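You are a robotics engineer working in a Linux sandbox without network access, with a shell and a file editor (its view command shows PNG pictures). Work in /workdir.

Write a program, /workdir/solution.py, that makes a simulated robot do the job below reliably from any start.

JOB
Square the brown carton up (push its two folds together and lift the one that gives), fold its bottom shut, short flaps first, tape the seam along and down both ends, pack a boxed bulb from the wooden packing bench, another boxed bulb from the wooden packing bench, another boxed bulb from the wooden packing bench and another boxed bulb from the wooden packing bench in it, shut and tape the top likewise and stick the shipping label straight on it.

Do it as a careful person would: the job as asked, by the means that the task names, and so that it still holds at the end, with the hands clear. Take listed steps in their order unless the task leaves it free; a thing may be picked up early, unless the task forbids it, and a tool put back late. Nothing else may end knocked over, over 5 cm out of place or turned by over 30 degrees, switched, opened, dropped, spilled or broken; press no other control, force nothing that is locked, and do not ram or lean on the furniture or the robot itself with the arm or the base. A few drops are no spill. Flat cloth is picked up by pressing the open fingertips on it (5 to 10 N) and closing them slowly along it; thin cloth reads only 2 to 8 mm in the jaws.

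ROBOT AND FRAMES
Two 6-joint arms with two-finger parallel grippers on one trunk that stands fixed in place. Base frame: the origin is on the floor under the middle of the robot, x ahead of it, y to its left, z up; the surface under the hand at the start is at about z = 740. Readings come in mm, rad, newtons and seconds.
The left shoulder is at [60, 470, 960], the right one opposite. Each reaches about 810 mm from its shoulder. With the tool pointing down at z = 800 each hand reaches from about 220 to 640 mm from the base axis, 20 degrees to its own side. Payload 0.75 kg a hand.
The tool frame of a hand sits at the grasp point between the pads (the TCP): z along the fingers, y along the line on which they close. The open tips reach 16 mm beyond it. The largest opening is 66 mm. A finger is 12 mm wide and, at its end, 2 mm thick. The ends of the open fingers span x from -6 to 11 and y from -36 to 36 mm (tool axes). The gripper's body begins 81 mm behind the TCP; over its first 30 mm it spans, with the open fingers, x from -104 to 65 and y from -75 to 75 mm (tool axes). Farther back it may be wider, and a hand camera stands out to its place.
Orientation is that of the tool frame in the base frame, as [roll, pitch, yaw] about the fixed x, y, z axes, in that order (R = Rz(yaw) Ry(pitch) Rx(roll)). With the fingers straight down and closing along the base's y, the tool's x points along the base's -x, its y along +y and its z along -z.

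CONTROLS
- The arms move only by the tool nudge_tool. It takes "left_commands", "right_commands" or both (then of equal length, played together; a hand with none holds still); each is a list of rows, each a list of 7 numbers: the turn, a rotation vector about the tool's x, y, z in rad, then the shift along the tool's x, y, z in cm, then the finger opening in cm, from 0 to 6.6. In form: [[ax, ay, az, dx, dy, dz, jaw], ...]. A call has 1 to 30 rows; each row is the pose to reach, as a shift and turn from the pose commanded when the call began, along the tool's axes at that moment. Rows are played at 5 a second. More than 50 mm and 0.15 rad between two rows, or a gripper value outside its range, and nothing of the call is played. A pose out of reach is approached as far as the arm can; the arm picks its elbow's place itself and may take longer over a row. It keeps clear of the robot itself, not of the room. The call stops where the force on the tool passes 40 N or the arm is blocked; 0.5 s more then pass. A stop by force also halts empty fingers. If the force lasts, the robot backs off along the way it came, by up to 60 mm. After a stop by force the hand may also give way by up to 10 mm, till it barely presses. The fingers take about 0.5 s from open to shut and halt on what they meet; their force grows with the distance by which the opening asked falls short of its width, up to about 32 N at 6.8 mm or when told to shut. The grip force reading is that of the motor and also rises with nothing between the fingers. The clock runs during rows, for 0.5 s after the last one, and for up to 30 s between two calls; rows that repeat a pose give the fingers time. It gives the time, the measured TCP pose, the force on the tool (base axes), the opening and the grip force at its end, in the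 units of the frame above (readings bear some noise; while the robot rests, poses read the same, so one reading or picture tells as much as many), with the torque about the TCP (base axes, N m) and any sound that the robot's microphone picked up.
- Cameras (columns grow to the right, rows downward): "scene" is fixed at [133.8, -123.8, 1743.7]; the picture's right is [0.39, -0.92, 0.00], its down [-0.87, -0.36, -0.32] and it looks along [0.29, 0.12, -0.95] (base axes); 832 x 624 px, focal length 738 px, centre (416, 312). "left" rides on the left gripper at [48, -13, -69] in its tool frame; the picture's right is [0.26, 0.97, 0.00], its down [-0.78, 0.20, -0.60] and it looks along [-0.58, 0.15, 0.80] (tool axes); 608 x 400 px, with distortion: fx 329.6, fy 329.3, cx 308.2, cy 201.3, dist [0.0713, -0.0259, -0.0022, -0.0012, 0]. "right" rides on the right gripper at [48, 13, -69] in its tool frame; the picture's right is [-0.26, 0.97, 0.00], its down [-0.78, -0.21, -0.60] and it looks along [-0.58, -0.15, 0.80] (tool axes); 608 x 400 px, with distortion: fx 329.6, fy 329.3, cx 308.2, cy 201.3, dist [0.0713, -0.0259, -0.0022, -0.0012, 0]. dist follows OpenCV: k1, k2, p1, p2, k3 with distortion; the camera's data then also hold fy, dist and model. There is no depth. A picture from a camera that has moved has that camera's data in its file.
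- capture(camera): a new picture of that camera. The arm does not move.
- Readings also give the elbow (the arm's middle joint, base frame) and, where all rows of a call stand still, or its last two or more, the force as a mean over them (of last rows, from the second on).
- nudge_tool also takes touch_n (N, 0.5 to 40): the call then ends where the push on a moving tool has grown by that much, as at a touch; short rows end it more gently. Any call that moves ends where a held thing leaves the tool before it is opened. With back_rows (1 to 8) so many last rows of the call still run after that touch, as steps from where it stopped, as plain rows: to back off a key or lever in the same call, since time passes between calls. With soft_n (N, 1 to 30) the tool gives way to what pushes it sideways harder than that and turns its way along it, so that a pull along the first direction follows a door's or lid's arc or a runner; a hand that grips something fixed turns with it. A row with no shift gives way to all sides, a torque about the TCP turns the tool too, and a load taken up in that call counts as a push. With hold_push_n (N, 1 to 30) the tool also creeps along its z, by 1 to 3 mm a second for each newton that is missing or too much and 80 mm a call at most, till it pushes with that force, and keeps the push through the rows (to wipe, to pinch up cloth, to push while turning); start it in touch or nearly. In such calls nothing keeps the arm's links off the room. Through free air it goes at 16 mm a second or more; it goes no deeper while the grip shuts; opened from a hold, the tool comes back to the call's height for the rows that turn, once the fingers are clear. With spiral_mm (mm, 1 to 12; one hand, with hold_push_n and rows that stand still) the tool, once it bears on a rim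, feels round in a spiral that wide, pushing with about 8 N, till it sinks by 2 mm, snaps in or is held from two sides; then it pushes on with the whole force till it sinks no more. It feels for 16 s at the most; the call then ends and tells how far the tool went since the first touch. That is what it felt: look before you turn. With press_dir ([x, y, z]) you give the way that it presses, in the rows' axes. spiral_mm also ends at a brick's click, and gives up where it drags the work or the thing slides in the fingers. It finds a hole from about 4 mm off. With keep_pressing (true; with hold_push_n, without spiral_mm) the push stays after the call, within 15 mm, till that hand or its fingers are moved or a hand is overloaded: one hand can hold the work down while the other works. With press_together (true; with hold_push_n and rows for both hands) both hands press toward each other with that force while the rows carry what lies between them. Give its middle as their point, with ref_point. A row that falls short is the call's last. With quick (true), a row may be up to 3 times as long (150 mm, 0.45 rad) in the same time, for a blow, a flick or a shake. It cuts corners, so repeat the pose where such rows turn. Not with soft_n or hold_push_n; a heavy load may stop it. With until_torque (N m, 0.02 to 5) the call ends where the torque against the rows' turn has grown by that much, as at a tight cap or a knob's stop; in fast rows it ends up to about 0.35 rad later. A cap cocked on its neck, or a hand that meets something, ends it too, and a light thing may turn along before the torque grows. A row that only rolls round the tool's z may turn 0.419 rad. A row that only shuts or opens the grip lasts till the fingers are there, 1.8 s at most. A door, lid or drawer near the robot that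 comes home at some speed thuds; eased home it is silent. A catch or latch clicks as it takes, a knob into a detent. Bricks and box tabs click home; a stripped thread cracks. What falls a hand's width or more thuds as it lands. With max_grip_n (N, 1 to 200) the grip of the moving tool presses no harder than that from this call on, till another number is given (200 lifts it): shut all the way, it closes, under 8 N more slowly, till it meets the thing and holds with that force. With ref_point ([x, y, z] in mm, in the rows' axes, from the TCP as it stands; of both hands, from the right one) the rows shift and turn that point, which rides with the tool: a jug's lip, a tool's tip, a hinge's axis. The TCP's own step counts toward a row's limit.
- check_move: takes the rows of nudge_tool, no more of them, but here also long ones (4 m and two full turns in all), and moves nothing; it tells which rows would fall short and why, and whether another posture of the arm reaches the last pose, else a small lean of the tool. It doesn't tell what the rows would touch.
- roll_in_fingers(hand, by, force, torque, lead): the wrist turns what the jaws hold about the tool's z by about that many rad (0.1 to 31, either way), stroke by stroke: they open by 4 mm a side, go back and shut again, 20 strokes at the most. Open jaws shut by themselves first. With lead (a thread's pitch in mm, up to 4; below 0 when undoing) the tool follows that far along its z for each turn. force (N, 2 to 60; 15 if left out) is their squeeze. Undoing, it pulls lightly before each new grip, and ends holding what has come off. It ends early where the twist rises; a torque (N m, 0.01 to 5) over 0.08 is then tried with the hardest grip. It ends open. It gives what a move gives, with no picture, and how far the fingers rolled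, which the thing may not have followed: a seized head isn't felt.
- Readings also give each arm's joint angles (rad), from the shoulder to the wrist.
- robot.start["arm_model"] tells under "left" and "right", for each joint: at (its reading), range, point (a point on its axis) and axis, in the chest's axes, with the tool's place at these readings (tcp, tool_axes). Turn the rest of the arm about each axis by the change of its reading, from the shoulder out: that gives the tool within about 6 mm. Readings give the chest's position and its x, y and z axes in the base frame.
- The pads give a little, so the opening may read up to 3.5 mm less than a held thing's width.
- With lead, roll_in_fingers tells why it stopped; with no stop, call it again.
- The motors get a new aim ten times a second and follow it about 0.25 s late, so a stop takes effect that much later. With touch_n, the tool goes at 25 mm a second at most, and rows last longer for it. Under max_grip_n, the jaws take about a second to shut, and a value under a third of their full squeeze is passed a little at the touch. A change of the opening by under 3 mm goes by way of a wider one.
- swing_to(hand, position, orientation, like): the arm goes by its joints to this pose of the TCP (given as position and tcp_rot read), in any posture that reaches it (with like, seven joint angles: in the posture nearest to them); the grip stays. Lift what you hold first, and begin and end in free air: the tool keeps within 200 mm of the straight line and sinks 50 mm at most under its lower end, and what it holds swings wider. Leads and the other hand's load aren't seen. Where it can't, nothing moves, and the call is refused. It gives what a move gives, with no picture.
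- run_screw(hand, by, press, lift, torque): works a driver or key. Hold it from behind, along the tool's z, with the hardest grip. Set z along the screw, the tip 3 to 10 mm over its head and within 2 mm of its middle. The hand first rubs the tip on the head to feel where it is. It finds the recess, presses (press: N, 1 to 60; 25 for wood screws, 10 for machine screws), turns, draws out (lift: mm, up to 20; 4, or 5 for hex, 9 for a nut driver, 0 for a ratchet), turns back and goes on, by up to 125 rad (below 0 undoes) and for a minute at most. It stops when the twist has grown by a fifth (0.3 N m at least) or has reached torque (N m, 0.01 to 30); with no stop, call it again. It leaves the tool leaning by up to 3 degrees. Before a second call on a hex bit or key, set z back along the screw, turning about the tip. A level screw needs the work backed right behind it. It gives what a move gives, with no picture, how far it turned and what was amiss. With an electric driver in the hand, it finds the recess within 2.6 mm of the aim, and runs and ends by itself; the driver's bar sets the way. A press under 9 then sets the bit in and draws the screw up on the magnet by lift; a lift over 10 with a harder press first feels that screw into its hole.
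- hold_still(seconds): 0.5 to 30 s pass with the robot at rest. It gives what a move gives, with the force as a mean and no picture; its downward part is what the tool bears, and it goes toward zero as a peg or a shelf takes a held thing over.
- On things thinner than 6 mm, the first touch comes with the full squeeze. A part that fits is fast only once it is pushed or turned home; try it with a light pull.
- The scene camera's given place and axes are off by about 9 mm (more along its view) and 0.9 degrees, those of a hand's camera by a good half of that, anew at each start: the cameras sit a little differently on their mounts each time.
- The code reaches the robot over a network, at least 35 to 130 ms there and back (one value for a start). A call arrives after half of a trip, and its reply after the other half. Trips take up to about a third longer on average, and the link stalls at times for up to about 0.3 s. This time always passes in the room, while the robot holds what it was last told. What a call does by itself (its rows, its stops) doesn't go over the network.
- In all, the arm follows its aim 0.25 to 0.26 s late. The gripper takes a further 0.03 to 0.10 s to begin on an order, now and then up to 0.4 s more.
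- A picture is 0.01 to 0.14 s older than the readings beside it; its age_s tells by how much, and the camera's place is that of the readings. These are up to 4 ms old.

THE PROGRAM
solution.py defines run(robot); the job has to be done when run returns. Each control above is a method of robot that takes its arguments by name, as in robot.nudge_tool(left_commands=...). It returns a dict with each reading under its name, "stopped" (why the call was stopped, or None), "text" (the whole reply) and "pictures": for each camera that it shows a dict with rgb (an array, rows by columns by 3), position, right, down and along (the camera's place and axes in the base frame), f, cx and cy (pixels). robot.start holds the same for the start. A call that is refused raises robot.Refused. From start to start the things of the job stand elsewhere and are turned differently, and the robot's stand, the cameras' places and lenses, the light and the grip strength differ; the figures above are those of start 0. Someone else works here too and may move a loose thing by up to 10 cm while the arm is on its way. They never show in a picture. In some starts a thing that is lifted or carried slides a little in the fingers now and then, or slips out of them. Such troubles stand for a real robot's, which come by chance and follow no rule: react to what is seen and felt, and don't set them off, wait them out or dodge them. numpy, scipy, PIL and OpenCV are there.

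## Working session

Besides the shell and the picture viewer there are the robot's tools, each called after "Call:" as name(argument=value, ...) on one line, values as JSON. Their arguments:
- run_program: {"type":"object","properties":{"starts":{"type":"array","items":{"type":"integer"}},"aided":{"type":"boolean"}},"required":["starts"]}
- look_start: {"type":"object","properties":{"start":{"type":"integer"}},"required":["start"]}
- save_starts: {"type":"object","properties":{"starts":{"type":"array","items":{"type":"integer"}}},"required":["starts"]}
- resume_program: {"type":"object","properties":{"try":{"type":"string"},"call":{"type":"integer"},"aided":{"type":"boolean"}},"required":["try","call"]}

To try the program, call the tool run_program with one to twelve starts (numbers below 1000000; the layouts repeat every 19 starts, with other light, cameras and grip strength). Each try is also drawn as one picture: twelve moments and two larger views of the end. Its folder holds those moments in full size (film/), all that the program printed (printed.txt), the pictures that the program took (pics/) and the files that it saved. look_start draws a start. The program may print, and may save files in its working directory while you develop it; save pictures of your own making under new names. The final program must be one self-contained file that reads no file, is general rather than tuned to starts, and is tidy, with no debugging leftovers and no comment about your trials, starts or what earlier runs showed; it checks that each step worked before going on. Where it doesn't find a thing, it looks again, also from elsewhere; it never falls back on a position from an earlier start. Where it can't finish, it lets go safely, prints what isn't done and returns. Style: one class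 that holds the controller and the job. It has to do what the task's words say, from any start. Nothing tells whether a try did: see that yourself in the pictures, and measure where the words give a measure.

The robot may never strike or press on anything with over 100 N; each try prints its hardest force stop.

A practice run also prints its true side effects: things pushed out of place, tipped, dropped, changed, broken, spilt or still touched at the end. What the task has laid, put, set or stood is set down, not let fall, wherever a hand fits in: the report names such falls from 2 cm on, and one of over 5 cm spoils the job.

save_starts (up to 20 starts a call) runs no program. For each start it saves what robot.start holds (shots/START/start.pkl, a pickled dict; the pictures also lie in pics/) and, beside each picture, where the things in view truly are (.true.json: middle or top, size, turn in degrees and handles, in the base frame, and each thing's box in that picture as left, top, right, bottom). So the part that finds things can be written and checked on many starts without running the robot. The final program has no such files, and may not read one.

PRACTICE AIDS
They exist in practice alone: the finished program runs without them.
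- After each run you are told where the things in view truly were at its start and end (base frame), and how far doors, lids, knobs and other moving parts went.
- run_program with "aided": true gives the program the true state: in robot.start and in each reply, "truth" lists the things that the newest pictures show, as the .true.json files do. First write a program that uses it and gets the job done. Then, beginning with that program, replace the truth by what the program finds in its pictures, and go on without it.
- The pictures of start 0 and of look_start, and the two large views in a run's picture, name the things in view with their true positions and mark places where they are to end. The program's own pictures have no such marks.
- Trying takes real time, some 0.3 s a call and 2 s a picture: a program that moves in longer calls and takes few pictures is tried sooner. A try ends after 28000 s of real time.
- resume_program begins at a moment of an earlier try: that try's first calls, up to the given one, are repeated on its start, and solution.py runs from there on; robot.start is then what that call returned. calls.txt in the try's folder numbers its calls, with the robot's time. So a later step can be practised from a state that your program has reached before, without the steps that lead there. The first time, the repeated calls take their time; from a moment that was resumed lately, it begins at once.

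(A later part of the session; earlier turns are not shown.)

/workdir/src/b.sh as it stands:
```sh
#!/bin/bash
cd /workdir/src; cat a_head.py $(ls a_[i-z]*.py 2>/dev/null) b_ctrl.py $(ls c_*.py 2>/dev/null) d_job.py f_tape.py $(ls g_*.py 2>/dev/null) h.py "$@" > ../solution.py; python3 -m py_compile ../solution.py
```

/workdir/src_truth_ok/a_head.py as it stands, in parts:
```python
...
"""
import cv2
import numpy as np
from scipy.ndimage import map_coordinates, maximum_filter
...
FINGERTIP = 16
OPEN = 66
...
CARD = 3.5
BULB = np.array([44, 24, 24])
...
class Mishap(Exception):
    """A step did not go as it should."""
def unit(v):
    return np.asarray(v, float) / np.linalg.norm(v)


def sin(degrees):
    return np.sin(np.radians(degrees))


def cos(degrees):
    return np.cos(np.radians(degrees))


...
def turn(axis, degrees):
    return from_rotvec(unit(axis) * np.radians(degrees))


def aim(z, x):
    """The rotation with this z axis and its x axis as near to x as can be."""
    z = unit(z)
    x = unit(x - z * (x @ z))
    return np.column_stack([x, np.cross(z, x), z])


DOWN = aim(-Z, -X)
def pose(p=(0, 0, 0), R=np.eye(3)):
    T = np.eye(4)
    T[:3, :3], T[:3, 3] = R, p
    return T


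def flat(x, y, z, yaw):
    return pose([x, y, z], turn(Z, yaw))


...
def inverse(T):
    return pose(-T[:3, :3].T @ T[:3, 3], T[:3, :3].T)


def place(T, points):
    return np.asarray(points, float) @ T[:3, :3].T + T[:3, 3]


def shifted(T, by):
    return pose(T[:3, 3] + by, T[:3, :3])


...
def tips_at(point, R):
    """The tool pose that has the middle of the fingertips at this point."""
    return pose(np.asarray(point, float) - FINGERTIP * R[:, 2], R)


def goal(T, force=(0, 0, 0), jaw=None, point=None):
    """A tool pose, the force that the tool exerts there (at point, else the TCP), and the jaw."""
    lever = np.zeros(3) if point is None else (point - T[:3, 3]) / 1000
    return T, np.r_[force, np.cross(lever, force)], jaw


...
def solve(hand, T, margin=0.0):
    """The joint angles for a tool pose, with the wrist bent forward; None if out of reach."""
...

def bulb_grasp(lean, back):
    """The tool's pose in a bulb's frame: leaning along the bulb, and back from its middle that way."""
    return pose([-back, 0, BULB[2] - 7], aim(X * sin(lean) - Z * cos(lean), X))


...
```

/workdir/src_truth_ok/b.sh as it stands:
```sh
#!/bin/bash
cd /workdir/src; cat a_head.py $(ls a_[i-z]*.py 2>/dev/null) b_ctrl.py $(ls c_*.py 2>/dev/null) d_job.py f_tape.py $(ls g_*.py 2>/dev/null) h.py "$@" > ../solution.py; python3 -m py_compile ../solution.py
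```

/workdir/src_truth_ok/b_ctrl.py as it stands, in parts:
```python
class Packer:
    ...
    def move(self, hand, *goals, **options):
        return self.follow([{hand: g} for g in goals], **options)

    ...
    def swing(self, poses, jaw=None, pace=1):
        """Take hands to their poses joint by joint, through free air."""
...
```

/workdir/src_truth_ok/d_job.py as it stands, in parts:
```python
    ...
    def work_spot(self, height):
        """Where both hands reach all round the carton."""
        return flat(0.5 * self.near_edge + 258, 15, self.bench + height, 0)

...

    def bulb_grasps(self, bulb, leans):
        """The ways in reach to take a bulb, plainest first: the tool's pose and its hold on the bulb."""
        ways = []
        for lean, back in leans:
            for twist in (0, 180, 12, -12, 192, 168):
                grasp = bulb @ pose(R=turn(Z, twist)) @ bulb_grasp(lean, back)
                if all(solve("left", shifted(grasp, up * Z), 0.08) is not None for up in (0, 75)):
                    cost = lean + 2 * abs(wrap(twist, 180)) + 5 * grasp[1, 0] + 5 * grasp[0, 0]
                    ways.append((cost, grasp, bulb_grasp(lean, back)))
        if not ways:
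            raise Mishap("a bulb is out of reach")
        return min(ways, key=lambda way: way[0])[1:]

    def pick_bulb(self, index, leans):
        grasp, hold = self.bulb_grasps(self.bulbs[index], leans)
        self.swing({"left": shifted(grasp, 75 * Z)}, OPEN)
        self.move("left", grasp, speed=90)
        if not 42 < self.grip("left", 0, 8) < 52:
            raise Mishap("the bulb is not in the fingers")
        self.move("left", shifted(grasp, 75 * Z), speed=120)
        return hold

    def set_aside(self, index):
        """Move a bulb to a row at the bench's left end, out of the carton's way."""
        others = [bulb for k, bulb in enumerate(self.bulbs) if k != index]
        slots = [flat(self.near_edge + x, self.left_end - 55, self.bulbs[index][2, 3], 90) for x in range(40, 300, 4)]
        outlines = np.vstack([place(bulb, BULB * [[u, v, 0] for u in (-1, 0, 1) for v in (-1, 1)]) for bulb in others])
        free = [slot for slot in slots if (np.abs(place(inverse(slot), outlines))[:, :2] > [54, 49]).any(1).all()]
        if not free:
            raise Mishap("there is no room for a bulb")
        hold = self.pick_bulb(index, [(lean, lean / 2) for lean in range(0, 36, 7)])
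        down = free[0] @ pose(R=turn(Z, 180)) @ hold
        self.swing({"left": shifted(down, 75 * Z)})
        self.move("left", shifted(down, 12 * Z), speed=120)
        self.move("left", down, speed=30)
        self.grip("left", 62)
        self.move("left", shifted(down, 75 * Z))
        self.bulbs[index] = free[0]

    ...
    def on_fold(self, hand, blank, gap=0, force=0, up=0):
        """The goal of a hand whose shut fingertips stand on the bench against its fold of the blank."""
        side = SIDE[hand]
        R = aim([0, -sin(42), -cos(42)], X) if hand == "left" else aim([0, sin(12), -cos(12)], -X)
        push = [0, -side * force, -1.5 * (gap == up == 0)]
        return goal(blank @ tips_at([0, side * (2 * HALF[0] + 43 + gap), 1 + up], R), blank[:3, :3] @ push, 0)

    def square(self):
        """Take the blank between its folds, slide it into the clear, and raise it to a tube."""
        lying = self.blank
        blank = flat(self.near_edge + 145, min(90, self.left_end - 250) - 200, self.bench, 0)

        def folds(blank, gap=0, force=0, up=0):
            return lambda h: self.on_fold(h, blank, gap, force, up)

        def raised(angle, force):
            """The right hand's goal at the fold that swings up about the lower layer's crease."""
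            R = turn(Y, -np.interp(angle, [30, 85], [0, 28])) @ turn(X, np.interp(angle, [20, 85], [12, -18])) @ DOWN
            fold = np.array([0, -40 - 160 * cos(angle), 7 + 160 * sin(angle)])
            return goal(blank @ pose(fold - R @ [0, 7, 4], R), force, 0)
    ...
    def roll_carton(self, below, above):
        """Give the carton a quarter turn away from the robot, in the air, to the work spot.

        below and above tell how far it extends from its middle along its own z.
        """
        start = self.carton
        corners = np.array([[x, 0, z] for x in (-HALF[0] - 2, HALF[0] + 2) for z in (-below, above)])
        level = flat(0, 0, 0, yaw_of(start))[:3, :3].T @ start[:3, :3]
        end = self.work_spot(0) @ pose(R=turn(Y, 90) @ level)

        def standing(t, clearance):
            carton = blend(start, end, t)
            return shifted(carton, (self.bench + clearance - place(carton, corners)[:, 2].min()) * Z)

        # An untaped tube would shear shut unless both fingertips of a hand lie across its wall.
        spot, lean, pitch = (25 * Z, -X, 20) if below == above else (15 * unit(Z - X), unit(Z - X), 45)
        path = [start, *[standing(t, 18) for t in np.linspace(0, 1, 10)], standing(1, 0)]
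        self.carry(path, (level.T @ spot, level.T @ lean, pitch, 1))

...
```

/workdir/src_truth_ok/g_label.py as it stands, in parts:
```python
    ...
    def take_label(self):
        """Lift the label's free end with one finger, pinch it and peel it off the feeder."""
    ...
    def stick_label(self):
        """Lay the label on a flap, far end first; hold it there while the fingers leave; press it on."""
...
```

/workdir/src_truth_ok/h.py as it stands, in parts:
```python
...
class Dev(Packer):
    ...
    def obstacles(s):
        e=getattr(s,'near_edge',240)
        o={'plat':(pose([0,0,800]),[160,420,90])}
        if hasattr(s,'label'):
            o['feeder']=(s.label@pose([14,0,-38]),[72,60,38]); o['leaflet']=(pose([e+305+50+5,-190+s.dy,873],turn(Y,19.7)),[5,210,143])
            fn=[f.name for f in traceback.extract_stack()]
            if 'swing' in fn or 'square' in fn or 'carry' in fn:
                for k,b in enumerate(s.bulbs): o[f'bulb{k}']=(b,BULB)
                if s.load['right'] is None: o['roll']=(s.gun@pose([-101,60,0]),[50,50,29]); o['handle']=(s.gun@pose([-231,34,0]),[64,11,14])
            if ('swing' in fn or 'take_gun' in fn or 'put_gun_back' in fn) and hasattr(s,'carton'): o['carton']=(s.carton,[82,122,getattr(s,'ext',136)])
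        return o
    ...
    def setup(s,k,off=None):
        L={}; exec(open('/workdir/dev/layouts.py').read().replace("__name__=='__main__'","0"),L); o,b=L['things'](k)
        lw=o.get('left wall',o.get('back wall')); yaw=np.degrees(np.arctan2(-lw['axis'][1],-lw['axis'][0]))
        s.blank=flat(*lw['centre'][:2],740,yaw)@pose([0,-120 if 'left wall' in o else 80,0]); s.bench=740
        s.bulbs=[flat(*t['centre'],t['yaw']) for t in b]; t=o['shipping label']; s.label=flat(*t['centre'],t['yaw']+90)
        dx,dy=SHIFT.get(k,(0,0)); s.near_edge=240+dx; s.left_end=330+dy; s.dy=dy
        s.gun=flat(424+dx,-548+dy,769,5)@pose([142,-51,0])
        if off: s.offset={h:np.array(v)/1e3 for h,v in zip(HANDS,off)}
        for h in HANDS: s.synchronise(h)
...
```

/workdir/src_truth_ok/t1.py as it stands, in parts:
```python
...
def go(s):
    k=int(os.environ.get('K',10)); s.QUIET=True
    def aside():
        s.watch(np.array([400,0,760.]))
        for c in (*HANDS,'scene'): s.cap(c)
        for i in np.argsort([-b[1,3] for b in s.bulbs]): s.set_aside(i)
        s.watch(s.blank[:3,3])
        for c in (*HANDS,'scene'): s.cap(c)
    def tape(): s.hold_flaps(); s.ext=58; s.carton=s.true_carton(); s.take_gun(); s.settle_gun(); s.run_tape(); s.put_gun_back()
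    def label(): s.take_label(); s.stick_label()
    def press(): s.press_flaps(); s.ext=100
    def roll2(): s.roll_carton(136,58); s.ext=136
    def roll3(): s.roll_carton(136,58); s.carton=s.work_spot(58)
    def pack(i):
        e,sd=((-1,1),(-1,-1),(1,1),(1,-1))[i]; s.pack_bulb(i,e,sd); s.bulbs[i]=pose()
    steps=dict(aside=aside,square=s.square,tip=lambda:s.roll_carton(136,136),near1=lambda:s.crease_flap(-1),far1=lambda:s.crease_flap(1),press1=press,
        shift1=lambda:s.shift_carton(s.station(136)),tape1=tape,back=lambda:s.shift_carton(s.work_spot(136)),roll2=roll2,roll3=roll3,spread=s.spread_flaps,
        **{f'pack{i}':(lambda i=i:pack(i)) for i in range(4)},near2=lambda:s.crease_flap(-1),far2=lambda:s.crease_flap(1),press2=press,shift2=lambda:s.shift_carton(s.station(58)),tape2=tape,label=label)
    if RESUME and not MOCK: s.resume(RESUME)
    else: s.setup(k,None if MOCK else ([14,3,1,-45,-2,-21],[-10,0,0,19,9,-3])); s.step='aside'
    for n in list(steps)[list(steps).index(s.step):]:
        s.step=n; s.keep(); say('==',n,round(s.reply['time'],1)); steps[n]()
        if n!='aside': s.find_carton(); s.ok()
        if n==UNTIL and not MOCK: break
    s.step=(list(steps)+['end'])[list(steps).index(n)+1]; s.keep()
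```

```bash
cd /workdir/src; python3 - <<'E'
import re
a=open('a_head.py').read()
a=a.replace('''def bulb_grasp(lean, back):
    """The tool's pose in a bulb's frame: leaning along the bulb, and back from its middle that way."""
    return pose([-back, 0, BULB[2] - 7], aim(X * sin(lean) - Z * cos(lean), X))
''','''def hand_outline(jaw):
    """Points on the fingers, the rail, the mount and the camera of a hand, in its tool frame."""
    fingers = [[x, side * (jaw / 2 + 2 + min(0.42 * back, 25)), FINGERTIP - back]
               for back in range(0, 97, 12) for side in (1, -1) for x in (-6, min(6 + 0.34 * back, 30))]
    rail = product((-35, 35), range(-75, 76, 30), (-81, -105))
    return np.array([*fingers, *rail, *product((-104, -70, 65), (-28, 28), (-95, -135)), [65, 0, -69]])


def clearance(points, boxes):
    """How far these points stay from boxes, each a pose and its half size."""
    gaps = np.vstack([np.abs(place(inverse(T), points)) - half for T, half in boxes])
    return (np.linalg.norm(np.maximum(gaps, 0), axis=1) + np.minimum(gaps.max(1), 0)).min()


def bulb_grasp(lean, back):
    """The tool's pose in a bulb's frame: leaning along the bulb, and back from its middle that way."""
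    return pose([-back, 0, BULB[2] - 7], aim(X * sin(lean) - Z * cos(lean), X))
''').replace('import cv2\n','from itertools import product\n\nimport cv2\n')
open('a_head.py','w').write(a)
d=open('d_job.py').read()
i=d.index('    def bulb_grasps'); j=d.index('    def pick_bulb')
d=d[:i]+'''    def around_bulb(self, index):
        """What a hand has to keep clear of at a bulb: the other bulbs, and the feeder with its label."""
        feeder = self.label @ pose([8, 0, -38]), [66, 60, 38]
        return [feeder] + [(bulb, BULB) for k, bulb in self.bulbs.items() if k != index]

    def plan_bulb_grasp(self, index, leans):
        """The plainest way in reach to take a bulb: the tool's pose, and its hold on the bulb.

        A hand that is twisted or tilted a little against the bulb turns it into line as it shuts.
        """
        ways = []
        for (lean, back), end, twist, tilt in product(leans, (0, 180), (0, 12, -12), (0, 14, -14)):
            hold = bulb_grasp(lean, back)
            grasp = self.bulbs[index] @ pose(hold[2, 3] * Z, turn(Z, end + twist) @ turn(X, tilt))
            grasp = grasp @ shifted(hold, -hold[2, 3] * Z)
            if all(solve("left", shifted(grasp, up * Z), 0.08) is not None for up in (0, 75)):
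                room = clearance(place(grasp, hand_outline(OPEN)), self.around_bulb(index))
                cost = lean + 2 * abs(twist) + 2 * abs(tilt) + 5 * grasp[:2, 0].sum() - 6 * min(room, 10)
                ways.append((cost, grasp, hold))
        if not ways:
            raise Mishap("a bulb is out of reach")
        return min(ways, key=lambda way: way[0])[1:]

'''+d[j:]
d=d.replace("self.bulb_grasps(self.bulbs[index], leans)","self.plan_bulb_grasp(index, leans)")
d=d.replace('''        others = [bulb for k, bulb in enumerate(self.bulbs) if k != index]
''','''        room = [[x, y, 0] for x in range(-54, 55, 18) for y in (-49, -24, 0, 24, 49)]
''').replace('''        outlines = np.vstack([place(bulb, BULB * [[u, v, 0] for u in (-1, 0, 1) for v in (-1, 1)]) for bulb in others])
        free = [slot for slot in slots if (np.abs(place(inverse(slot), outlines))[:, :2] > [54, 49]).any(1).all()]
''','''        free = [slot for slot in slots if clearance(place(slot, room), self.around_bulb(index)) > 0]
''').replace("[(lean, lean / 2) for lean in range(0, 36, 7)]","[(lean, back) for lean in range(0, 36, 7) for back in (lean / 2, 22)]")
d=d.replace('''    def square(self):
        """Take the blank between its folds, slide it into the clear, and raise it to a tube."""
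        lying = self.blank
        blank = flat(self.near_edge + 145, min(90, self.left_end - 250) - 200, self.bench, 0)
''','''    def blank_spot(self):
        """Where both hands reach the folds of the blank."""
        return flat(self.near_edge + 145, min(90, self.left_end - 250) - 200, self.bench, 0)

    def drag_blank(self):
        """Slide the blank into the clear under the right hand's fingertips."""
        def pressing(blank, up=0, force=0):
            return goal(blank @ tips_at([0, 0, 2 * CARD + up], DOWN), -force * Z, OPEN)

        self.swing({"right": pressing(self.blank, 70)[0]}, OPEN)
        self.move("right", pressing(self.blank, 14), speed=100)
        self.move("right", pressing(self.blank), pressing(self.blank, force=8), speed=30)
        self.blank = self.blank_spot()
        self.move("right", pressing(self.blank, force=8), speed=60, spin=0.2)
        self.move("right", pressing(self.blank), pressing(self.blank, 70), speed=80)

    def square(self):
        """Take the blank between its folds, set it straight, and raise it to a tube."""
        lying, blank = self.blank, self.blank_spot()
''')
open('d_job.py','w').write(d)
h=open('h.py').read()
h=h.replace("enumerate(s.bulbs)","s.bulbs.items()").replace("s.bulbs=[flat(*t['centre'],t['yaw']) for t in b]","s.bulbs={i:flat(*t['centre'],t['yaw']) for i,t in enumerate(b)}")
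open('h.py','w').write(h)
t=open('t1.py').read()
t=t.replace("np.argsort([-b[1,3] for b in s.bulbs])","sorted(s.bulbs,key=lambda i:-s.bulbs[i][1,3])").replace("s.bulbs[i]=pose()","del s.bulbs[i]").replace("aside=aside,","aside=aside,drag=s.drag_blank,").replace("if n!='aside'","if n not in('aside','drag')")
open('t1.py','w').write(t)
E
./b.sh t1.py; for k in $(seq 0 18); do echo "K=$k"; K=$k python3 ../dev/mock.py 10 2>&1 | grep -v "^==\|spread_flaps\|plat [3-9]" | cut -c1-150 | head -8; done
```

```text
K=0
  ! square:474 left bulb0 5; left bulb2 5
  ! square:475 left bulb0 -3; left bulb2 -3
  ! square:483 left bulb0 -3; left bulb2 -3
  ! carry:509 left bulb2 2
  ! carry:510 left bulb2 8
  ! run_tape:711 left carton 8
  ! carry:512 left bulb0 4; left bulb1 9
  ! carry:513 left bulb0 6
K=1
  ! watch:351 left joints [ 0.47  0.79  0.43 -0.06  1.37 -0.95] [ 0.95  0.83  0.94 -0.    1.69  1.95]
ABORT a pose is out of reach
Traceback (most recent call last):
  File "solution.py", line 933, in run
    try: go(s)
         ~~^^^
  File "solution.py", line 957, in go
    s.step=n; s.keep(); say('==',n,round(s.reply['time'],1)); steps[n]()
K=2
  ! square:473 left joints [ 0.66  0.58  0.56  0.09  0.67 -0.63] [0.97 0.72 1.66 1.02 1.72 3.05]
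  ! square:474 left bulb0 5; left bulb1 5
  ! square:475 left bulb0 -3; left bulb1 -3
  ! square:483 left bulb0 -3; left bulb1 -3
  ! carry:509 left bulb0 2
  ! carry:510 left bulb0 8
  ! run_tape:711 left carton 8
  ! carry:512 left bulb1 1
K=3
  ! press_flaps:591 right joints [0.44 0.51 0.37 0.62 1.2  1.89] [0.63 0.9  1.07 0.74 1.39 2.24]
  ! run_tape:711 left carton 9
  ! carry:512 left bulb3 7
  ! carry:513 left bulb3 8
  ! run_tape:711 left carton 5
  ! take_label:755 left feeder -5
  ! take_label:756 left feeder -6
  ! press:772 hands 23
K=4
  ! square:474 left bulb1 5; left bulb2 5
  ! square:475 left bulb1 -3; left bulb2 -3
  ! square:483 left bulb1 -3; left bulb2 -3
  ! carry:509 left bulb1 2
  ! carry:510 left bulb1 8
  ! run_tape:711 left carton 8
  ! carry:512 left bulb0 9; left bulb2 4
  ! carry:513 left bulb2 6
K=5
  ! press_flaps:591 right joints [0.44 0.51 0.37 0.62 1.2  1.89] [0.63 0.9  1.07 0.74 1.39 2.24]
  ! run_tape:711 left carton 9
  ! carry:512 left bulb3 7
  ! carry:513 left bulb3 8
  ! run_tape:711 left carton 5
  ! take_label:755 left feeder -5
  ! take_label:756 left feeder -6
  ! press:772 hands 23
K=6
  ! square:474 left bulb0 5; left bulb1 5
  ! square:475 left bulb0 -3; left bulb1 -3
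  ! square:483 left bulb0 -3; left bulb1 -3
  ! carry:509 left bulb0 2
  ! carry:510 left bulb0 8
  ! run_tape:711 left carton 8
  ! carry:512 left bulb1 4; left bulb3 9
  ! carry:513 left bulb1 6
K=7
  ! square:474 left bulb0 5; left bulb1 5
  ! square:475 left bulb0 -3; left bulb1 -3
  ! square:483 left bulb0 -3; left bulb1 -3
  ! carry:509 left bulb0 2
  ! carry:510 left bulb0 8
  ! run_tape:711 left carton 8
  ! carry:512 left bulb1 4; left bulb2 9
  ! carry:513 left bulb1 6
K=8
  ! press_flaps:591 right joints [0.44 0.51 0.37 0.62 1.2  1.89] [0.63 0.9  1.07 0.74 1.39 2.24]
  ! run_tape:711 left carton 9
  ! carry:512 left bulb2 7
  ! carry:513 left bulb2 8
  ! run_tape:711 left carton 5
  ! take_label:755 left feeder -5
  ! take_label:756 left feeder -6
  ! press:772 hands 23
K=9
  ! square:474 left bulb1 7; left bulb2 7
  ! square:475 left bulb1 6; left bulb2 6
  ! square:483 left bulb1 -0; left bulb2 -0
  ! carry:509 left bulb1 10
  ! run_tape:711 left carton 8
  ! carry:512 left feeder 9; left bulb2 2
  ! carry:513 left bulb2 2
  ! carry:513 left plat 10
K=10
  ! run_tape:711 left carton 8
  ! run_tape:711 left carton 6
  ! take_label:755 left feeder -5
  ! take_label:756 left feeder -6
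  ! press:772 hands 23
  ! press:773 hands 26
  ! stick_label:784 hands 33
mock done 347 calls 1017 s
K=11
ABORT there is no room for a bulb
(most recent call last):
  File "solution.py", line 933, in run
    try: go(s)
         ~~^^^
  File "solution.py", line 957, in go
    s.step=n; s.keep(); say('==',n,round(s.reply['time'],1)); steps[n]()
                                                              ~~~~~~~~^^
K=12
  ! square:474 left bulb1 7; left bulb3 7
  ! square:475 left bulb1 6; left bulb3 6
  ! square:483 left bulb1 -0; left bulb3 -0
  ! carry:509 left bulb3 10
  ! run_tape:711 left carton 8
  ! carry:512 left bulb1 2
  ! carry:513 left bulb1 2
  ! carry:513 left plat 10
K=13
  ! square:483 left bulb1 9; left bulb3 9
  ! press_flaps:591 right joints [0.44 0.51 0.37 0.62 1.2  1.89] [0.63 0.9  1.07 0.74 1.39 2.24]
  ! run_tape:711 left carton 9
  ! carry:512 left bulb3 7
  ! carry:513 left bulb3 8
  ! run_tape:711 left carton 5
  ! take_label:755 left feeder -5
  ! take_label:756 left feeder -6
K=14
  ! pick_bulb:389 left feeder 10
  ! press_flaps:591 right joints [0.44 0.51 0.37 0.62 1.2  1.89] [0.63 0.9  1.07 0.74 1.39 2.24]
  ! run_tape:711 left carton 9
  ! carry:512 left bulb2 7
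  ! carry:513 left bulb2 8
  ! run_tape:711 left carton 5
  ! take_label:755 left feeder -5
  ! take_label:756 left feeder -6
K=15
  ! square:474 left bulb0 5; left bulb3 5
  ! square:475 left bulb0 -3; left bulb3 -3
  ! square:483 left bulb0 -3; left bulb3 -3
  ! carry:509 left bulb0 2
  ! carry:510 left bulb0 8
  ! run_tape:711 left carton 8
  ! carry:512 left bulb1 9; left bulb3 4
  ! carry:513 left bulb3 6
K=16
  ! square:474 left bulb2 5; left bulb3 5
  ! square:475 left bulb2 -3; left bulb3 -3
  ! square:483 left bulb2 -3; left bulb3 -3
  ! carry:509 left bulb2 2
  ! carry:510 left bulb2 8
  ! run_tape:711 left carton 8
  ! carry:512 left bulb3 2
  ! carry:513 left bulb3 2
K=17
ABORT there is no room for a bulb
(most recent call last):
  File "solution.py", line 933, in run
    try: go(s)
         ~~^^^
  File "solution.py", line 957, in go
    s.step=n; s.keep(); say('==',n,round(s.reply['time'],1)); steps[n]()
                                                              ~~~~~~~~^^
K=18
  ! square:474 left bulb1 5; left bulb2 5
  ! square:475 left bulb1 -3; left bulb2 -3
  ! square:483 left bulb1 -3; left bulb2 -3
  ! carry:509 left bulb2 2
  ! carry:510 left bulb2 8
  ! run_tape:711 left carton 8
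  ! carry:512 left bulb1 4; left bulb3 9
  ! carry:513 left bulb1 6
```

```bash
cd /workdir/src; python3 - <<'E'
d=open('d_job.py').read()
d=d.replace("slots = [flat(self.near_edge + x, self.left_end - 55, self.bulbs[index][2, 3], 90) for x in range(40, 300, 4)]","slots = [flat(self.near_edge + 32 + 73 * k, self.left_end - 47, self.bench + BULB[2], 90) for k in range(4)]")
d=d.replace("room = [[x, y, 0] for x in range(-54, 55, 18) for y in (-49, -24, 0, 24, 49)]","room = list(product(range(-52, 53, 26), range(-42, 43, 21), [0]))")
d=d.replace("min(90, self.left_end - 250) - 200","min(90, self.left_end - 260) - 200")
d=d.replace("flat(0.5 * self.near_edge + 258, 15,","flat(0.5 * self.near_edge + 258, np.clip(self.left_end - 325, -25, 15),")
open('d_job.py','w').write(d)
E
cat > /workdir/dev/allk.sh <<'E'
#!/bin/bash
cd /workdir/src; for k in ${@:-$(seq 0 18)}; do echo "K=$k $(K=$k python3 ../dev/mock.py 10 2>&1 | grep -v "^==\|spread_flaps\|take_label.*feeder\|press:.*hands\|stick_label.*hands\|left carton [5-9]" | sed 's/  ! //; s/bulb[0-3]/b/g; s/left /L/g; s/right /R/g' | grep -v "[a-z] \([6-9]\|10\)$" | cut -c1-110 | head -9 | tr '\n' '|')"; done
E
chmod +x ../dev/allk.sh; ./b.sh t1.py; ../dev/allk.sh
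```

```text
K=0 square:483 Lb 3; Lb 3|carry:512 Lb 4; Lb -0|carry:513 Lb 6; Lb -1|carry:513 Lplat 3|mock done 348 calls 1008 s|
K=1 watch:351 Ljoints [ 0.47  0.75  0.43 -0.06  1.3  -0.95] [ 0.95  0.79  1.09 -0.    1.69  1.95]|ABORT a pose is out of reach|Traceback (most recent call last):|  File "solution.py", line 933, in run|    try: go(s)|         ~~^^^|  File "solution.py", line 957, in go|    s.step=n; s.keep(); say('==',n,round(s.reply['time'],1)); steps[n]()|                                                              ~~~~~~~~^^|
K=2 ABORT a pose is out of reach|Traceback (most recent call last):|  File "solution.py", line 933, in run|    try: go(s)|         ~~^^^|  File "solution.py", line 957, in go|    s.step=n; s.keep(); say('==',n,round(s.reply['time'],1)); steps[n]()|                                                              ~~~~~~~~^^|  File "solution.py", line 473, in square|
K=3 press_flaps:591 Rjoints [0.44 0.51 0.37 0.62 1.2  1.89] [0.63 0.9  1.07 0.74 1.39 2.24]|mock done 350 calls 1010 s|
K=4 square:483 Lb 3; Lb 3|carry:512 Lb -0; Lb 4|carry:513 Lplat 3|mock done 348 calls 1006 s|
K=5 press_flaps:591 Rjoints [0.44 0.51 0.37 0.62 1.2  1.89] [0.63 0.9  1.07 0.74 1.39 2.24]|mock done 350 calls 1017 s|
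K=6 square:483 Lb 3; Lb 3|carry:512 Lb 4; Lb -0|carry:513 Lb 6; Lb -1|carry:513 Lplat 3|mock done 348 calls 1008 s|
K=7 square:483 Lb 3; Lb 3|carry:512 Lfeeder 5; Lb 4; Lb -0|carry:513 Lb 6; Lb -1|carry:513 Lplat 3|mock done 348 calls 1005 s|
K=8 press_flaps:591 Rjoints [0.44 0.51 0.37 0.62 1.2  1.89] [0.63 0.9  1.07 0.74 1.39 2.24]|mock done 348 calls 1012 s|
K=9 square:483 Lb 3; Lb 3|carry:512 Lfeeder 9; Lb 4|mock done 350 calls 1012 s|
K=10 carry:513 Lplat 3|mock done 347 calls 1016 s|
K=11 press_flaps:591 Rjoints [0.44 0.51 0.37 0.62 1.2  1.89] [0.63 0.9  1.07 0.74 1.39 2.24]|mock done 350 calls 1012 s|
K=12 square:483 Lb 3; Lb 3|carry:512 Lb 4|mock done 350 calls 1026 s|
K=13 press_flaps:591 Rjoints [0.44 0.51 0.37 0.62 1.2  1.89] [0.63 0.9  1.07 0.74 1.39 2.24]|mock done 350 calls 1012 s|
K=14 press_flaps:591 Rjoints [0.44 0.51 0.37 0.62 1.2  1.89] [0.63 0.9  1.07 0.74 1.39 2.24]|mock done 352 calls 1023 s|
K=15 square:483 Lb 3; Lb 3|carry:512 Lb -0; Lb 4|carry:513 Lplat 3|mock done 350 calls 1022 s|
K=16 square:473 Ljoints [ 0.64  0.57  0.64 -0.04  0.67 -0.85] [0.97 0.68 1.69 1.03 1.59 3.02]|square:483 Lb 3; Lb 3|carry:512 Lb 9; Lb 4|pick_bulb:389 Ljoints [ 0.62 -0.    2.49  0.52  0.15  0.62] [0.62 0.22 2.52 1.55 0.3  1.68]|pick_bulb:390 Ljoints [0.62 0.22 2.52 1.55 0.15 0.62] [0.62 0.22 2.52 1.55 0.15 0.62]|pack_bulb:424 Ljoints [0.76 0.48 0.4  0.41 1.26 2.19] [0.93 1.11 1.24 0.63 1.53 2.56]|pack_bulb:427 Ljoints [0.74 0.43 0.4  0.41 1.26 2.16] [0.93 1.11 1.28 0.66 1.53 2.56]|take_label:758 Ljoints [ 0.91  1.16  0.73 -1.16  1.2   0.18] [ 0.91  1.16  0.73 -1.16  1.2   0.18]|mock done 353 calls 1034 s|
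K=17 square:473 Ljoints [ 0.64  0.49  0.96  0.09  0.67 -0.66] [0.95 0.57 1.69 1.03 1.55 3.02]|square:483 Lb 3; Lb 3|carry:512 Lb 9; Lb 4|pick_bulb:389 Ljoints [ 0.62 -0.    2.49  0.52  0.15  0.62] [0.62 0.22 2.52 1.55 0.3  1.68]|pick_bulb:390 Ljoints [0.62 0.22 2.52 1.55 0.15 0.62] [0.62 0.22 2.52 1.55 0.15 0.62]|pack_bulb:424 Ljoints [0.76 0.48 0.4  0.41 1.26 2.19] [0.93 1.11 1.24 0.63 1.53 2.56]|pack_bulb:427 Ljoints [0.74 0.43 0.4  0.41 1.26 2.16] [0.93 1.11 1.28 0.66 1.53 2.56]|mock done 350 calls 1011 s|
K=18 square:483 Lb 3; Lb 3|carry:512 Lb 4; Lb -0|carry:513 Lb 6; Lb -1|carry:513 Lplat 3|mock done 349 calls 1008 s|
```

```bash
cd /workdir/src; python3 - <<'E'
d=open('d_job.py').read()
d=d.replace('''R = aim([0, -sin(42), -cos(42)], X) if hand == "left" else aim([0, sin(12), -cos(12)], -X)
''','''lean = 42 if hand == "left" else -12
        R = aim([0, -sin(lean), -cos(lean)], -X)
''')
open('d_job.py','w').write(d)
E
./b.sh t1.py; K=7 python3 ../dev/mock.py 10 | grep -B1 "square\|carry" | cut -c1-120; K=1 python3 ../dev/mock.py 10 | cut -c1-150| head -40
```

```text
== drag 80.8
== square 92.4
  ! square:484 left bulb0 3; left bulb1 3
--
== roll3 472.2
  ! carry:513 left feeder 5; left bulb1 4; left bulb2 -0
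  ! carry:514 left bulb1 6; left bulb2 -1
--
== shift2 756.0
  ! carry:513 left plat 7
  ! carry:514 left plat 3
== aside 6.0
  ! watch:351 left joints [ 0.47  0.75  0.43 -0.06  1.3  -0.95] [ 0.95  0.79  1.09 -0.    1.69  1.95]
== drag 99.2
== square 111.0
  ! square:484 left bulb1 3; left bulb2 3
== tip 149.4
== near1 174.6
== far1 214.4
== press1 248.8
== shift1 281.6
== tape1 296.0
  ! run_tape:712 left carton 9
== back 450.8
== roll2 465.2
== roll3 492.0
  ! carry:513 left bulb2 6
  ! carry:514 left bulb2 6
== spread 519.6
  ! spread_flaps:608 hands 29
== pack0 534.4
  ! pick_bulb:389 left joints [0.64 0.07 2.39 0.46 0.15 0.98] [0.64 0.27 2.41 1.21 0.32 1.75]
  ! pick_bulb:390 left joints [0.64 0.27 2.41 1.21 0.15 0.98] [0.64 0.27 2.41 1.21 0.15 0.98]
== pack1 572.0
UNREACHABLE left 9 16 [375 -71 899] [-0.24 -0.34 -0.91] wrist 609.0
  ! pack_bulb:424 left joints [0.74 0.5  0.23 0.41 1.28 2.19] [0.91 1.18 1.19 0.63 1.59 2.57]
ABORT a pose is out of reach
ulb
    self.move("left", *way[1:], speed=80)
    ~~~~~~~~~^^^^^^^^^^^^^^^^^^^^^^^^^^^^
  File "solution.py", line 321, in move
    return self.follow([{hand: g} for g in goals], **options)
           ~~~~~~~~~~~^^^^^^^^^^^^^^^^^^^^^^^^^^^^^^^^^^^^^^^
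  File "solution.py", line 318, in follow
    return self.play(steps, **options)
           ~~~~~~~~~^^^^^^^^^^^^^^^^^^
  File "solution.py", line 870, in play
    return super().play(steps,**kw)
           ~~~~~~~~~~~~^^^^^^^^^^^^
  File "solution.py", line 280, in play
    raise Mishap("a pose is out of reach")
```

```bash
cd /workdir/src; python3 - <<'E'
d=open('d_job.py').read()
d=d.replace("np.clip(self.left_end - 325, -25, 15),","15,").replace("(15 * unit(Z - X)","(27 * unit(Z - X)")
d=d.replace('''            if all(solve("left", shifted(grasp, up * Z), 0.08) is not None for up in (0, 75)):
''','''            angles = [solve("left", shifted(grasp, up * Z), 0.08) for up in (0, 75)]
            if all(q is not None and q[4] > 0.25 for q in angles):
''')
open('d_job.py','w').write(d)
E
./b.sh t1.py; ../dev/allk.sh 0 1 2 7 9 11 14 16 17 | cut -c1-420
```

```text
K=0 square:485 Lb 3; Lb 3|carry:513 Rjoints [ 0.43  0.06  1.45  0.95  0.25 -0.72] [0.82 0.74 2.35 2.82 1.41 1.9 ]|carry:515 Lplat 3|mock done 347 calls 994 s|
K=1 watch:351 Ljoints [ 0.47  0.75  0.43 -0.06  1.3  -0.95] [ 0.95  0.79  1.09 -0.    1.69  1.95]|square:485 Lb 3; Lb 3|press_flaps:593 Rjoints [0.44 0.51 0.37 0.62 1.2  1.89] [0.63 0.9  1.07 0.74 1.39 2.24]|carry:513 Rjoints [ 0.41  0.11  1.32  0.93  0.29 -0.6 ] [0.76 0.81 2.28 2.66 1.46 1.95]|take_label:760 Ljoints [ 0.92  1.19  0.69 -1.16  1.12  0.12] [ 0.92  1.19  0.69 -1.16  1.12  0.12]|take_label:762 Ljoints [ 
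K=2 square:485 Lb 3; Lb 3|carry:513 Rjoints [ 0.42  0.09  1.37  0.94  0.27 -0.65] [0.79 0.78 2.31 2.72 1.44 1.93]|carry:514 Lb 10; Lb 5|mock done 349 calls 1013 s|
K=7 square:485 Lb 3; Lb 3|carry:513 Rjoints [ 0.43  0.06  1.45  0.95  0.25 -0.72] [0.82 0.74 2.35 2.82 1.41 1.9 ]|carry:515 Lplat 3|mock done 347 calls 992 s|
K=9 square:485 Lb 3; Lb 3|carry:513 Rjoints [ 0.42  0.09  1.37  0.94  0.27 -0.65] [0.79 0.78 2.31 2.72 1.44 1.93]|mock done 348 calls 997 s|
K=11 press_flaps:593 Rjoints [0.44 0.51 0.37 0.62 1.2  1.89] [0.63 0.9  1.07 0.74 1.39 2.24]|carry:513 Rjoints [ 0.41  0.11  1.32  0.93  0.29 -0.6 ] [0.76 0.81 2.28 2.66 1.46 1.95]|mock done 348 calls 997 s|
K=14 press_flaps:593 Rjoints [0.44 0.51 0.37 0.62 1.2  1.89] [0.63 0.9  1.07 0.74 1.39 2.24]|carry:513 Rjoints [ 0.41  0.11  1.32  0.93  0.29 -0.6 ] [0.76 0.81 2.28 2.66 1.46 1.95]|mock done 350 calls 1007 s|
K=16 square:485 Lb 3; Lb 3|carry:513 Rjoints [ 0.42  0.09  1.37  0.94  0.27 -0.65] [0.79 0.78 2.31 2.72 1.44 1.93]|carry:514 Lb 5|take_label:760 Ljoints [ 0.91  1.16  0.73 -1.16  1.2   0.18] [ 0.91  1.16  0.73 -1.16  1.2   0.18]|mock done 350 calls 1017 s|
K=17 square:485 Lb 3; Lb 3|carry:513 Rjoints [ 0.42  0.09  1.37  0.94  0.27 -0.65] [0.79 0.78 2.31 2.72 1.44 1.93]|carry:514 Lb 5|mock done 347 calls 995 s|
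```

```bash
cd /workdir/src; sed -i 's/(27 \* unit(Z - X)/(21 * unit(Z - X)/' d_job.py; cd ..; python3 - <<'E'
import cv2,numpy as np
ims=[cv2.imread(f'shots/{k}/pics/000_scene.png') for k in (3,6,11,16)]
cv2.imwrite('/tmp/m.png',np.vstack([np.hstack(ims[:2]),np.hstack(ims[2:])]))
E
ls runs/061*/pics | head -30; ls runs/050_start0/pics | wc -l; cat shots/3/pics/000_scene.json | tr -d ' \n'; echo; cat shots/3/pics/000_left.json | tr -d ' \n'
```

```text
000_left.json
000_left.png
000_right.json
000_right.png
000_scene.json
000_scene.png
005_left.json
005_left.png
006_right.json
006_right.png
007_scene.json
007_scene.png
059_left.json
059_left.png
060_right.json
060_right.png
061_scene.json
061_scene.png
070_scene.json
070_scene.png
072_scene.json
072_scene.png
077_scene.json
077_scene.png
081_scene.json
081_scene.png
087_scene.json
087_scene.png
088_left.json
088_left.png
64
{"position":[78.1,-82.3,1712.2],"right":[0.2661,-0.9639,0.0],"down":[-0.8686,-0.2398,-0.4336],"along":[0.418,0.1154,-0.9011],"f":690.0,"cx":416.0,"cy":312.0,"age_s":0.097}
{"position":[418.1,308.2,1054.0],"right":[-0.2563,0.9666,0.0077],"down":[0.7826,0.2029,0.5885],"along":[0.5673,0.1569,-0.8084],"f":329.6,"cx":308.2,"cy":201.3,"fy":329.3,"dist":[0.0713,-0.0259,-0.0022,-0.0012,0],"model":"radial","age_s":0.026}
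```

View /tmp/m.png

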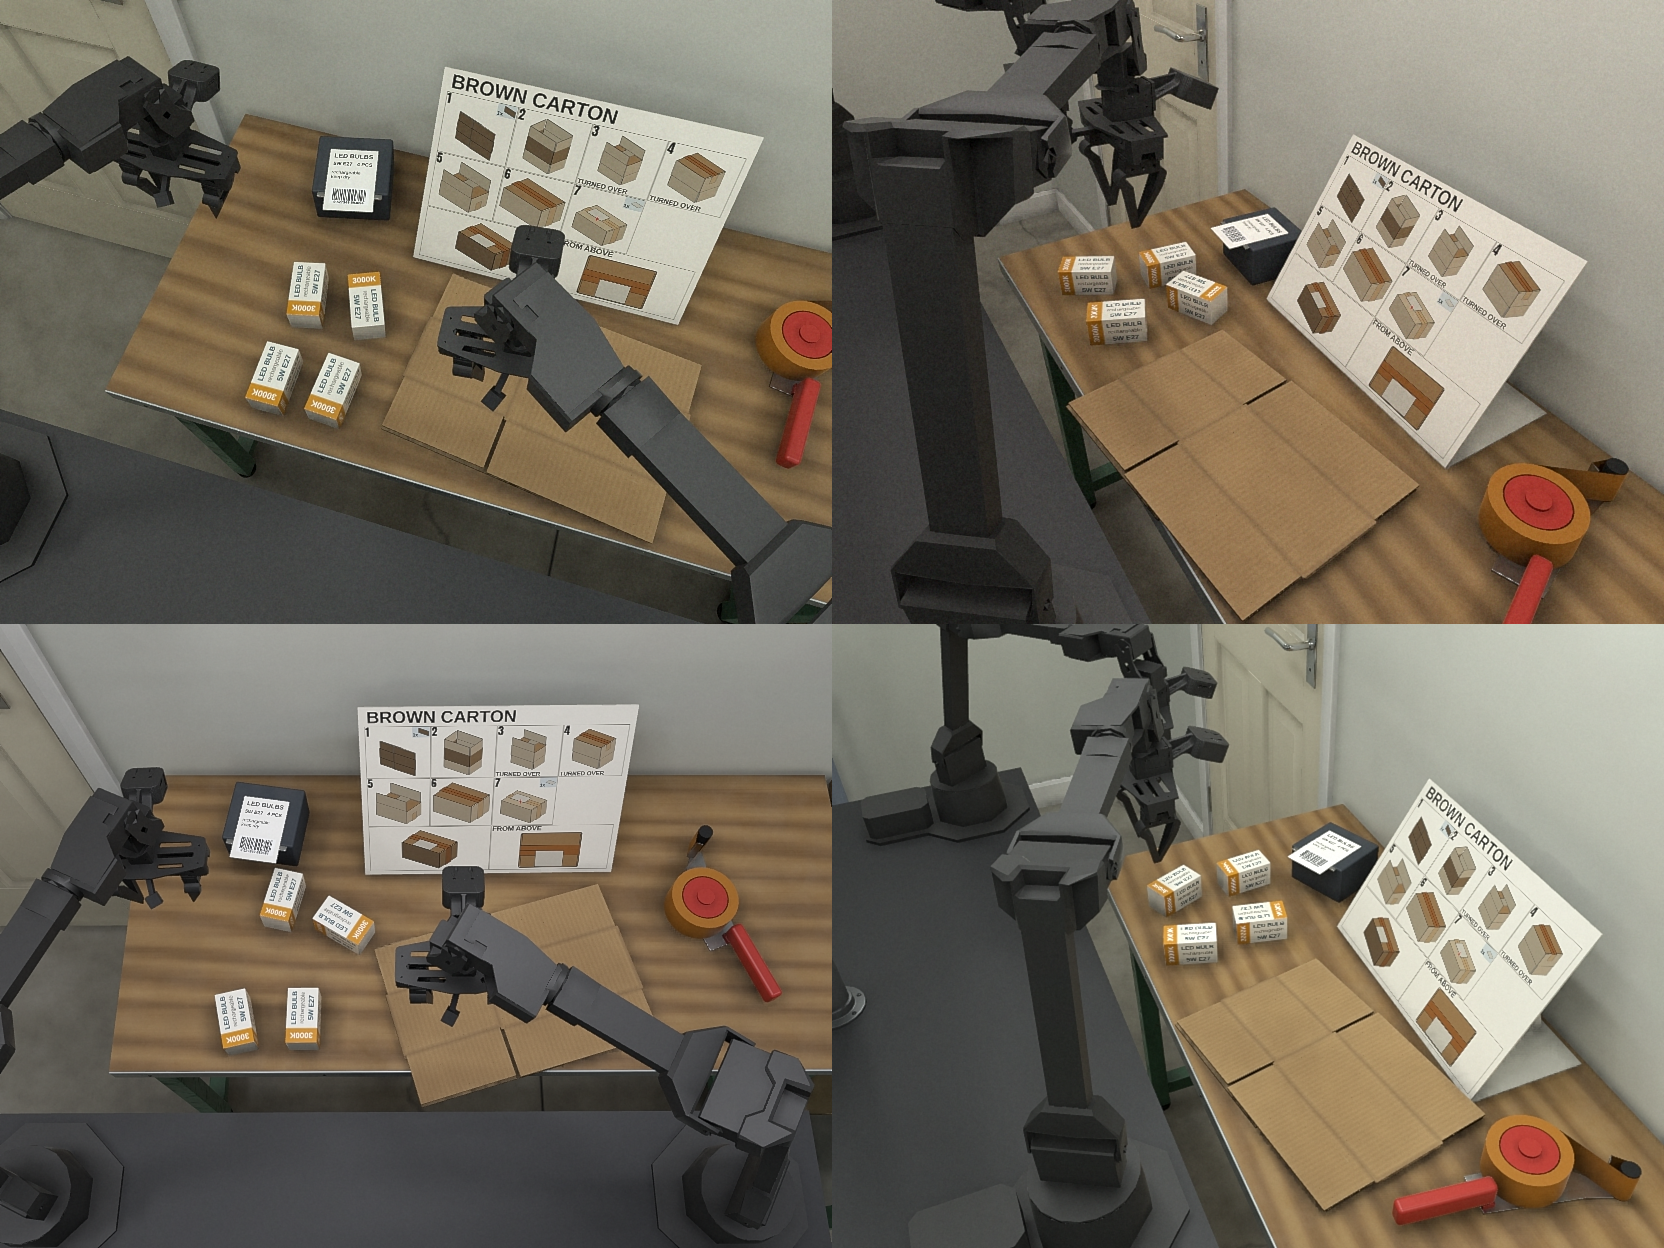

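```bash
cd /workdir; ls runs/061*/pics/*_left.png runs/06[6-9]*/pics/*_left.png runs/070*/pics/*_left.png | sed 's/runs.//; s/_start10.pics//' | tr '\n' ' '; python3 - <<'E'
import cv2,numpy as np,glob
fs=sorted(glob.glob('runs/061*/pics/*_left.png'))[1:7]
rows=[]
for f in fs[:5]:
    n=int(f.split('/')[-1][:3]); d=f.rsplit('/',1)[0]
    r=glob.glob(f'{d}/{n+1:03d}_right.png')[0]; s=(glob.glob(f'{d}/{n+2:03d}_scene.png')+glob.glob(f'{d}/{n-1:03d}_scene.png'))[0]
    rows.append(np.hstack([cv2.imread(f),cv2.imread(r),cv2.resize(cv2.imread(s),(533,400),interpolation=cv2.INTER_AREA)]))
cv2.imwrite('/tmp/m.png',cv2.resize(np.vstack(rows),None,fx=.8,fy=.8,interpolation=cv2.INTER_AREA))
E
```

```text
061/000_left.png 061/005_left.png 061/059_left.png 061/088_left.png 061/102_left.png 061/121_left.png 061/137_left.png 066/104_left.png 066/123_left.png 066/139_left.png 066/152_left.png 066/163_left.png 067/241_left.png 067/251_left.png 067/263_left.png 067/276_left.png 067/286_left.png 067/304_left.png 067/322_left.png 067/340_left.png 067/358_left.png 068/381_left.png 068/394_left.png 068/406_left.png 068/416_left.png 069/479_left.png 069/491_left.png 069/494_left.png 070/479_left.png 070/524_left.png 
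```

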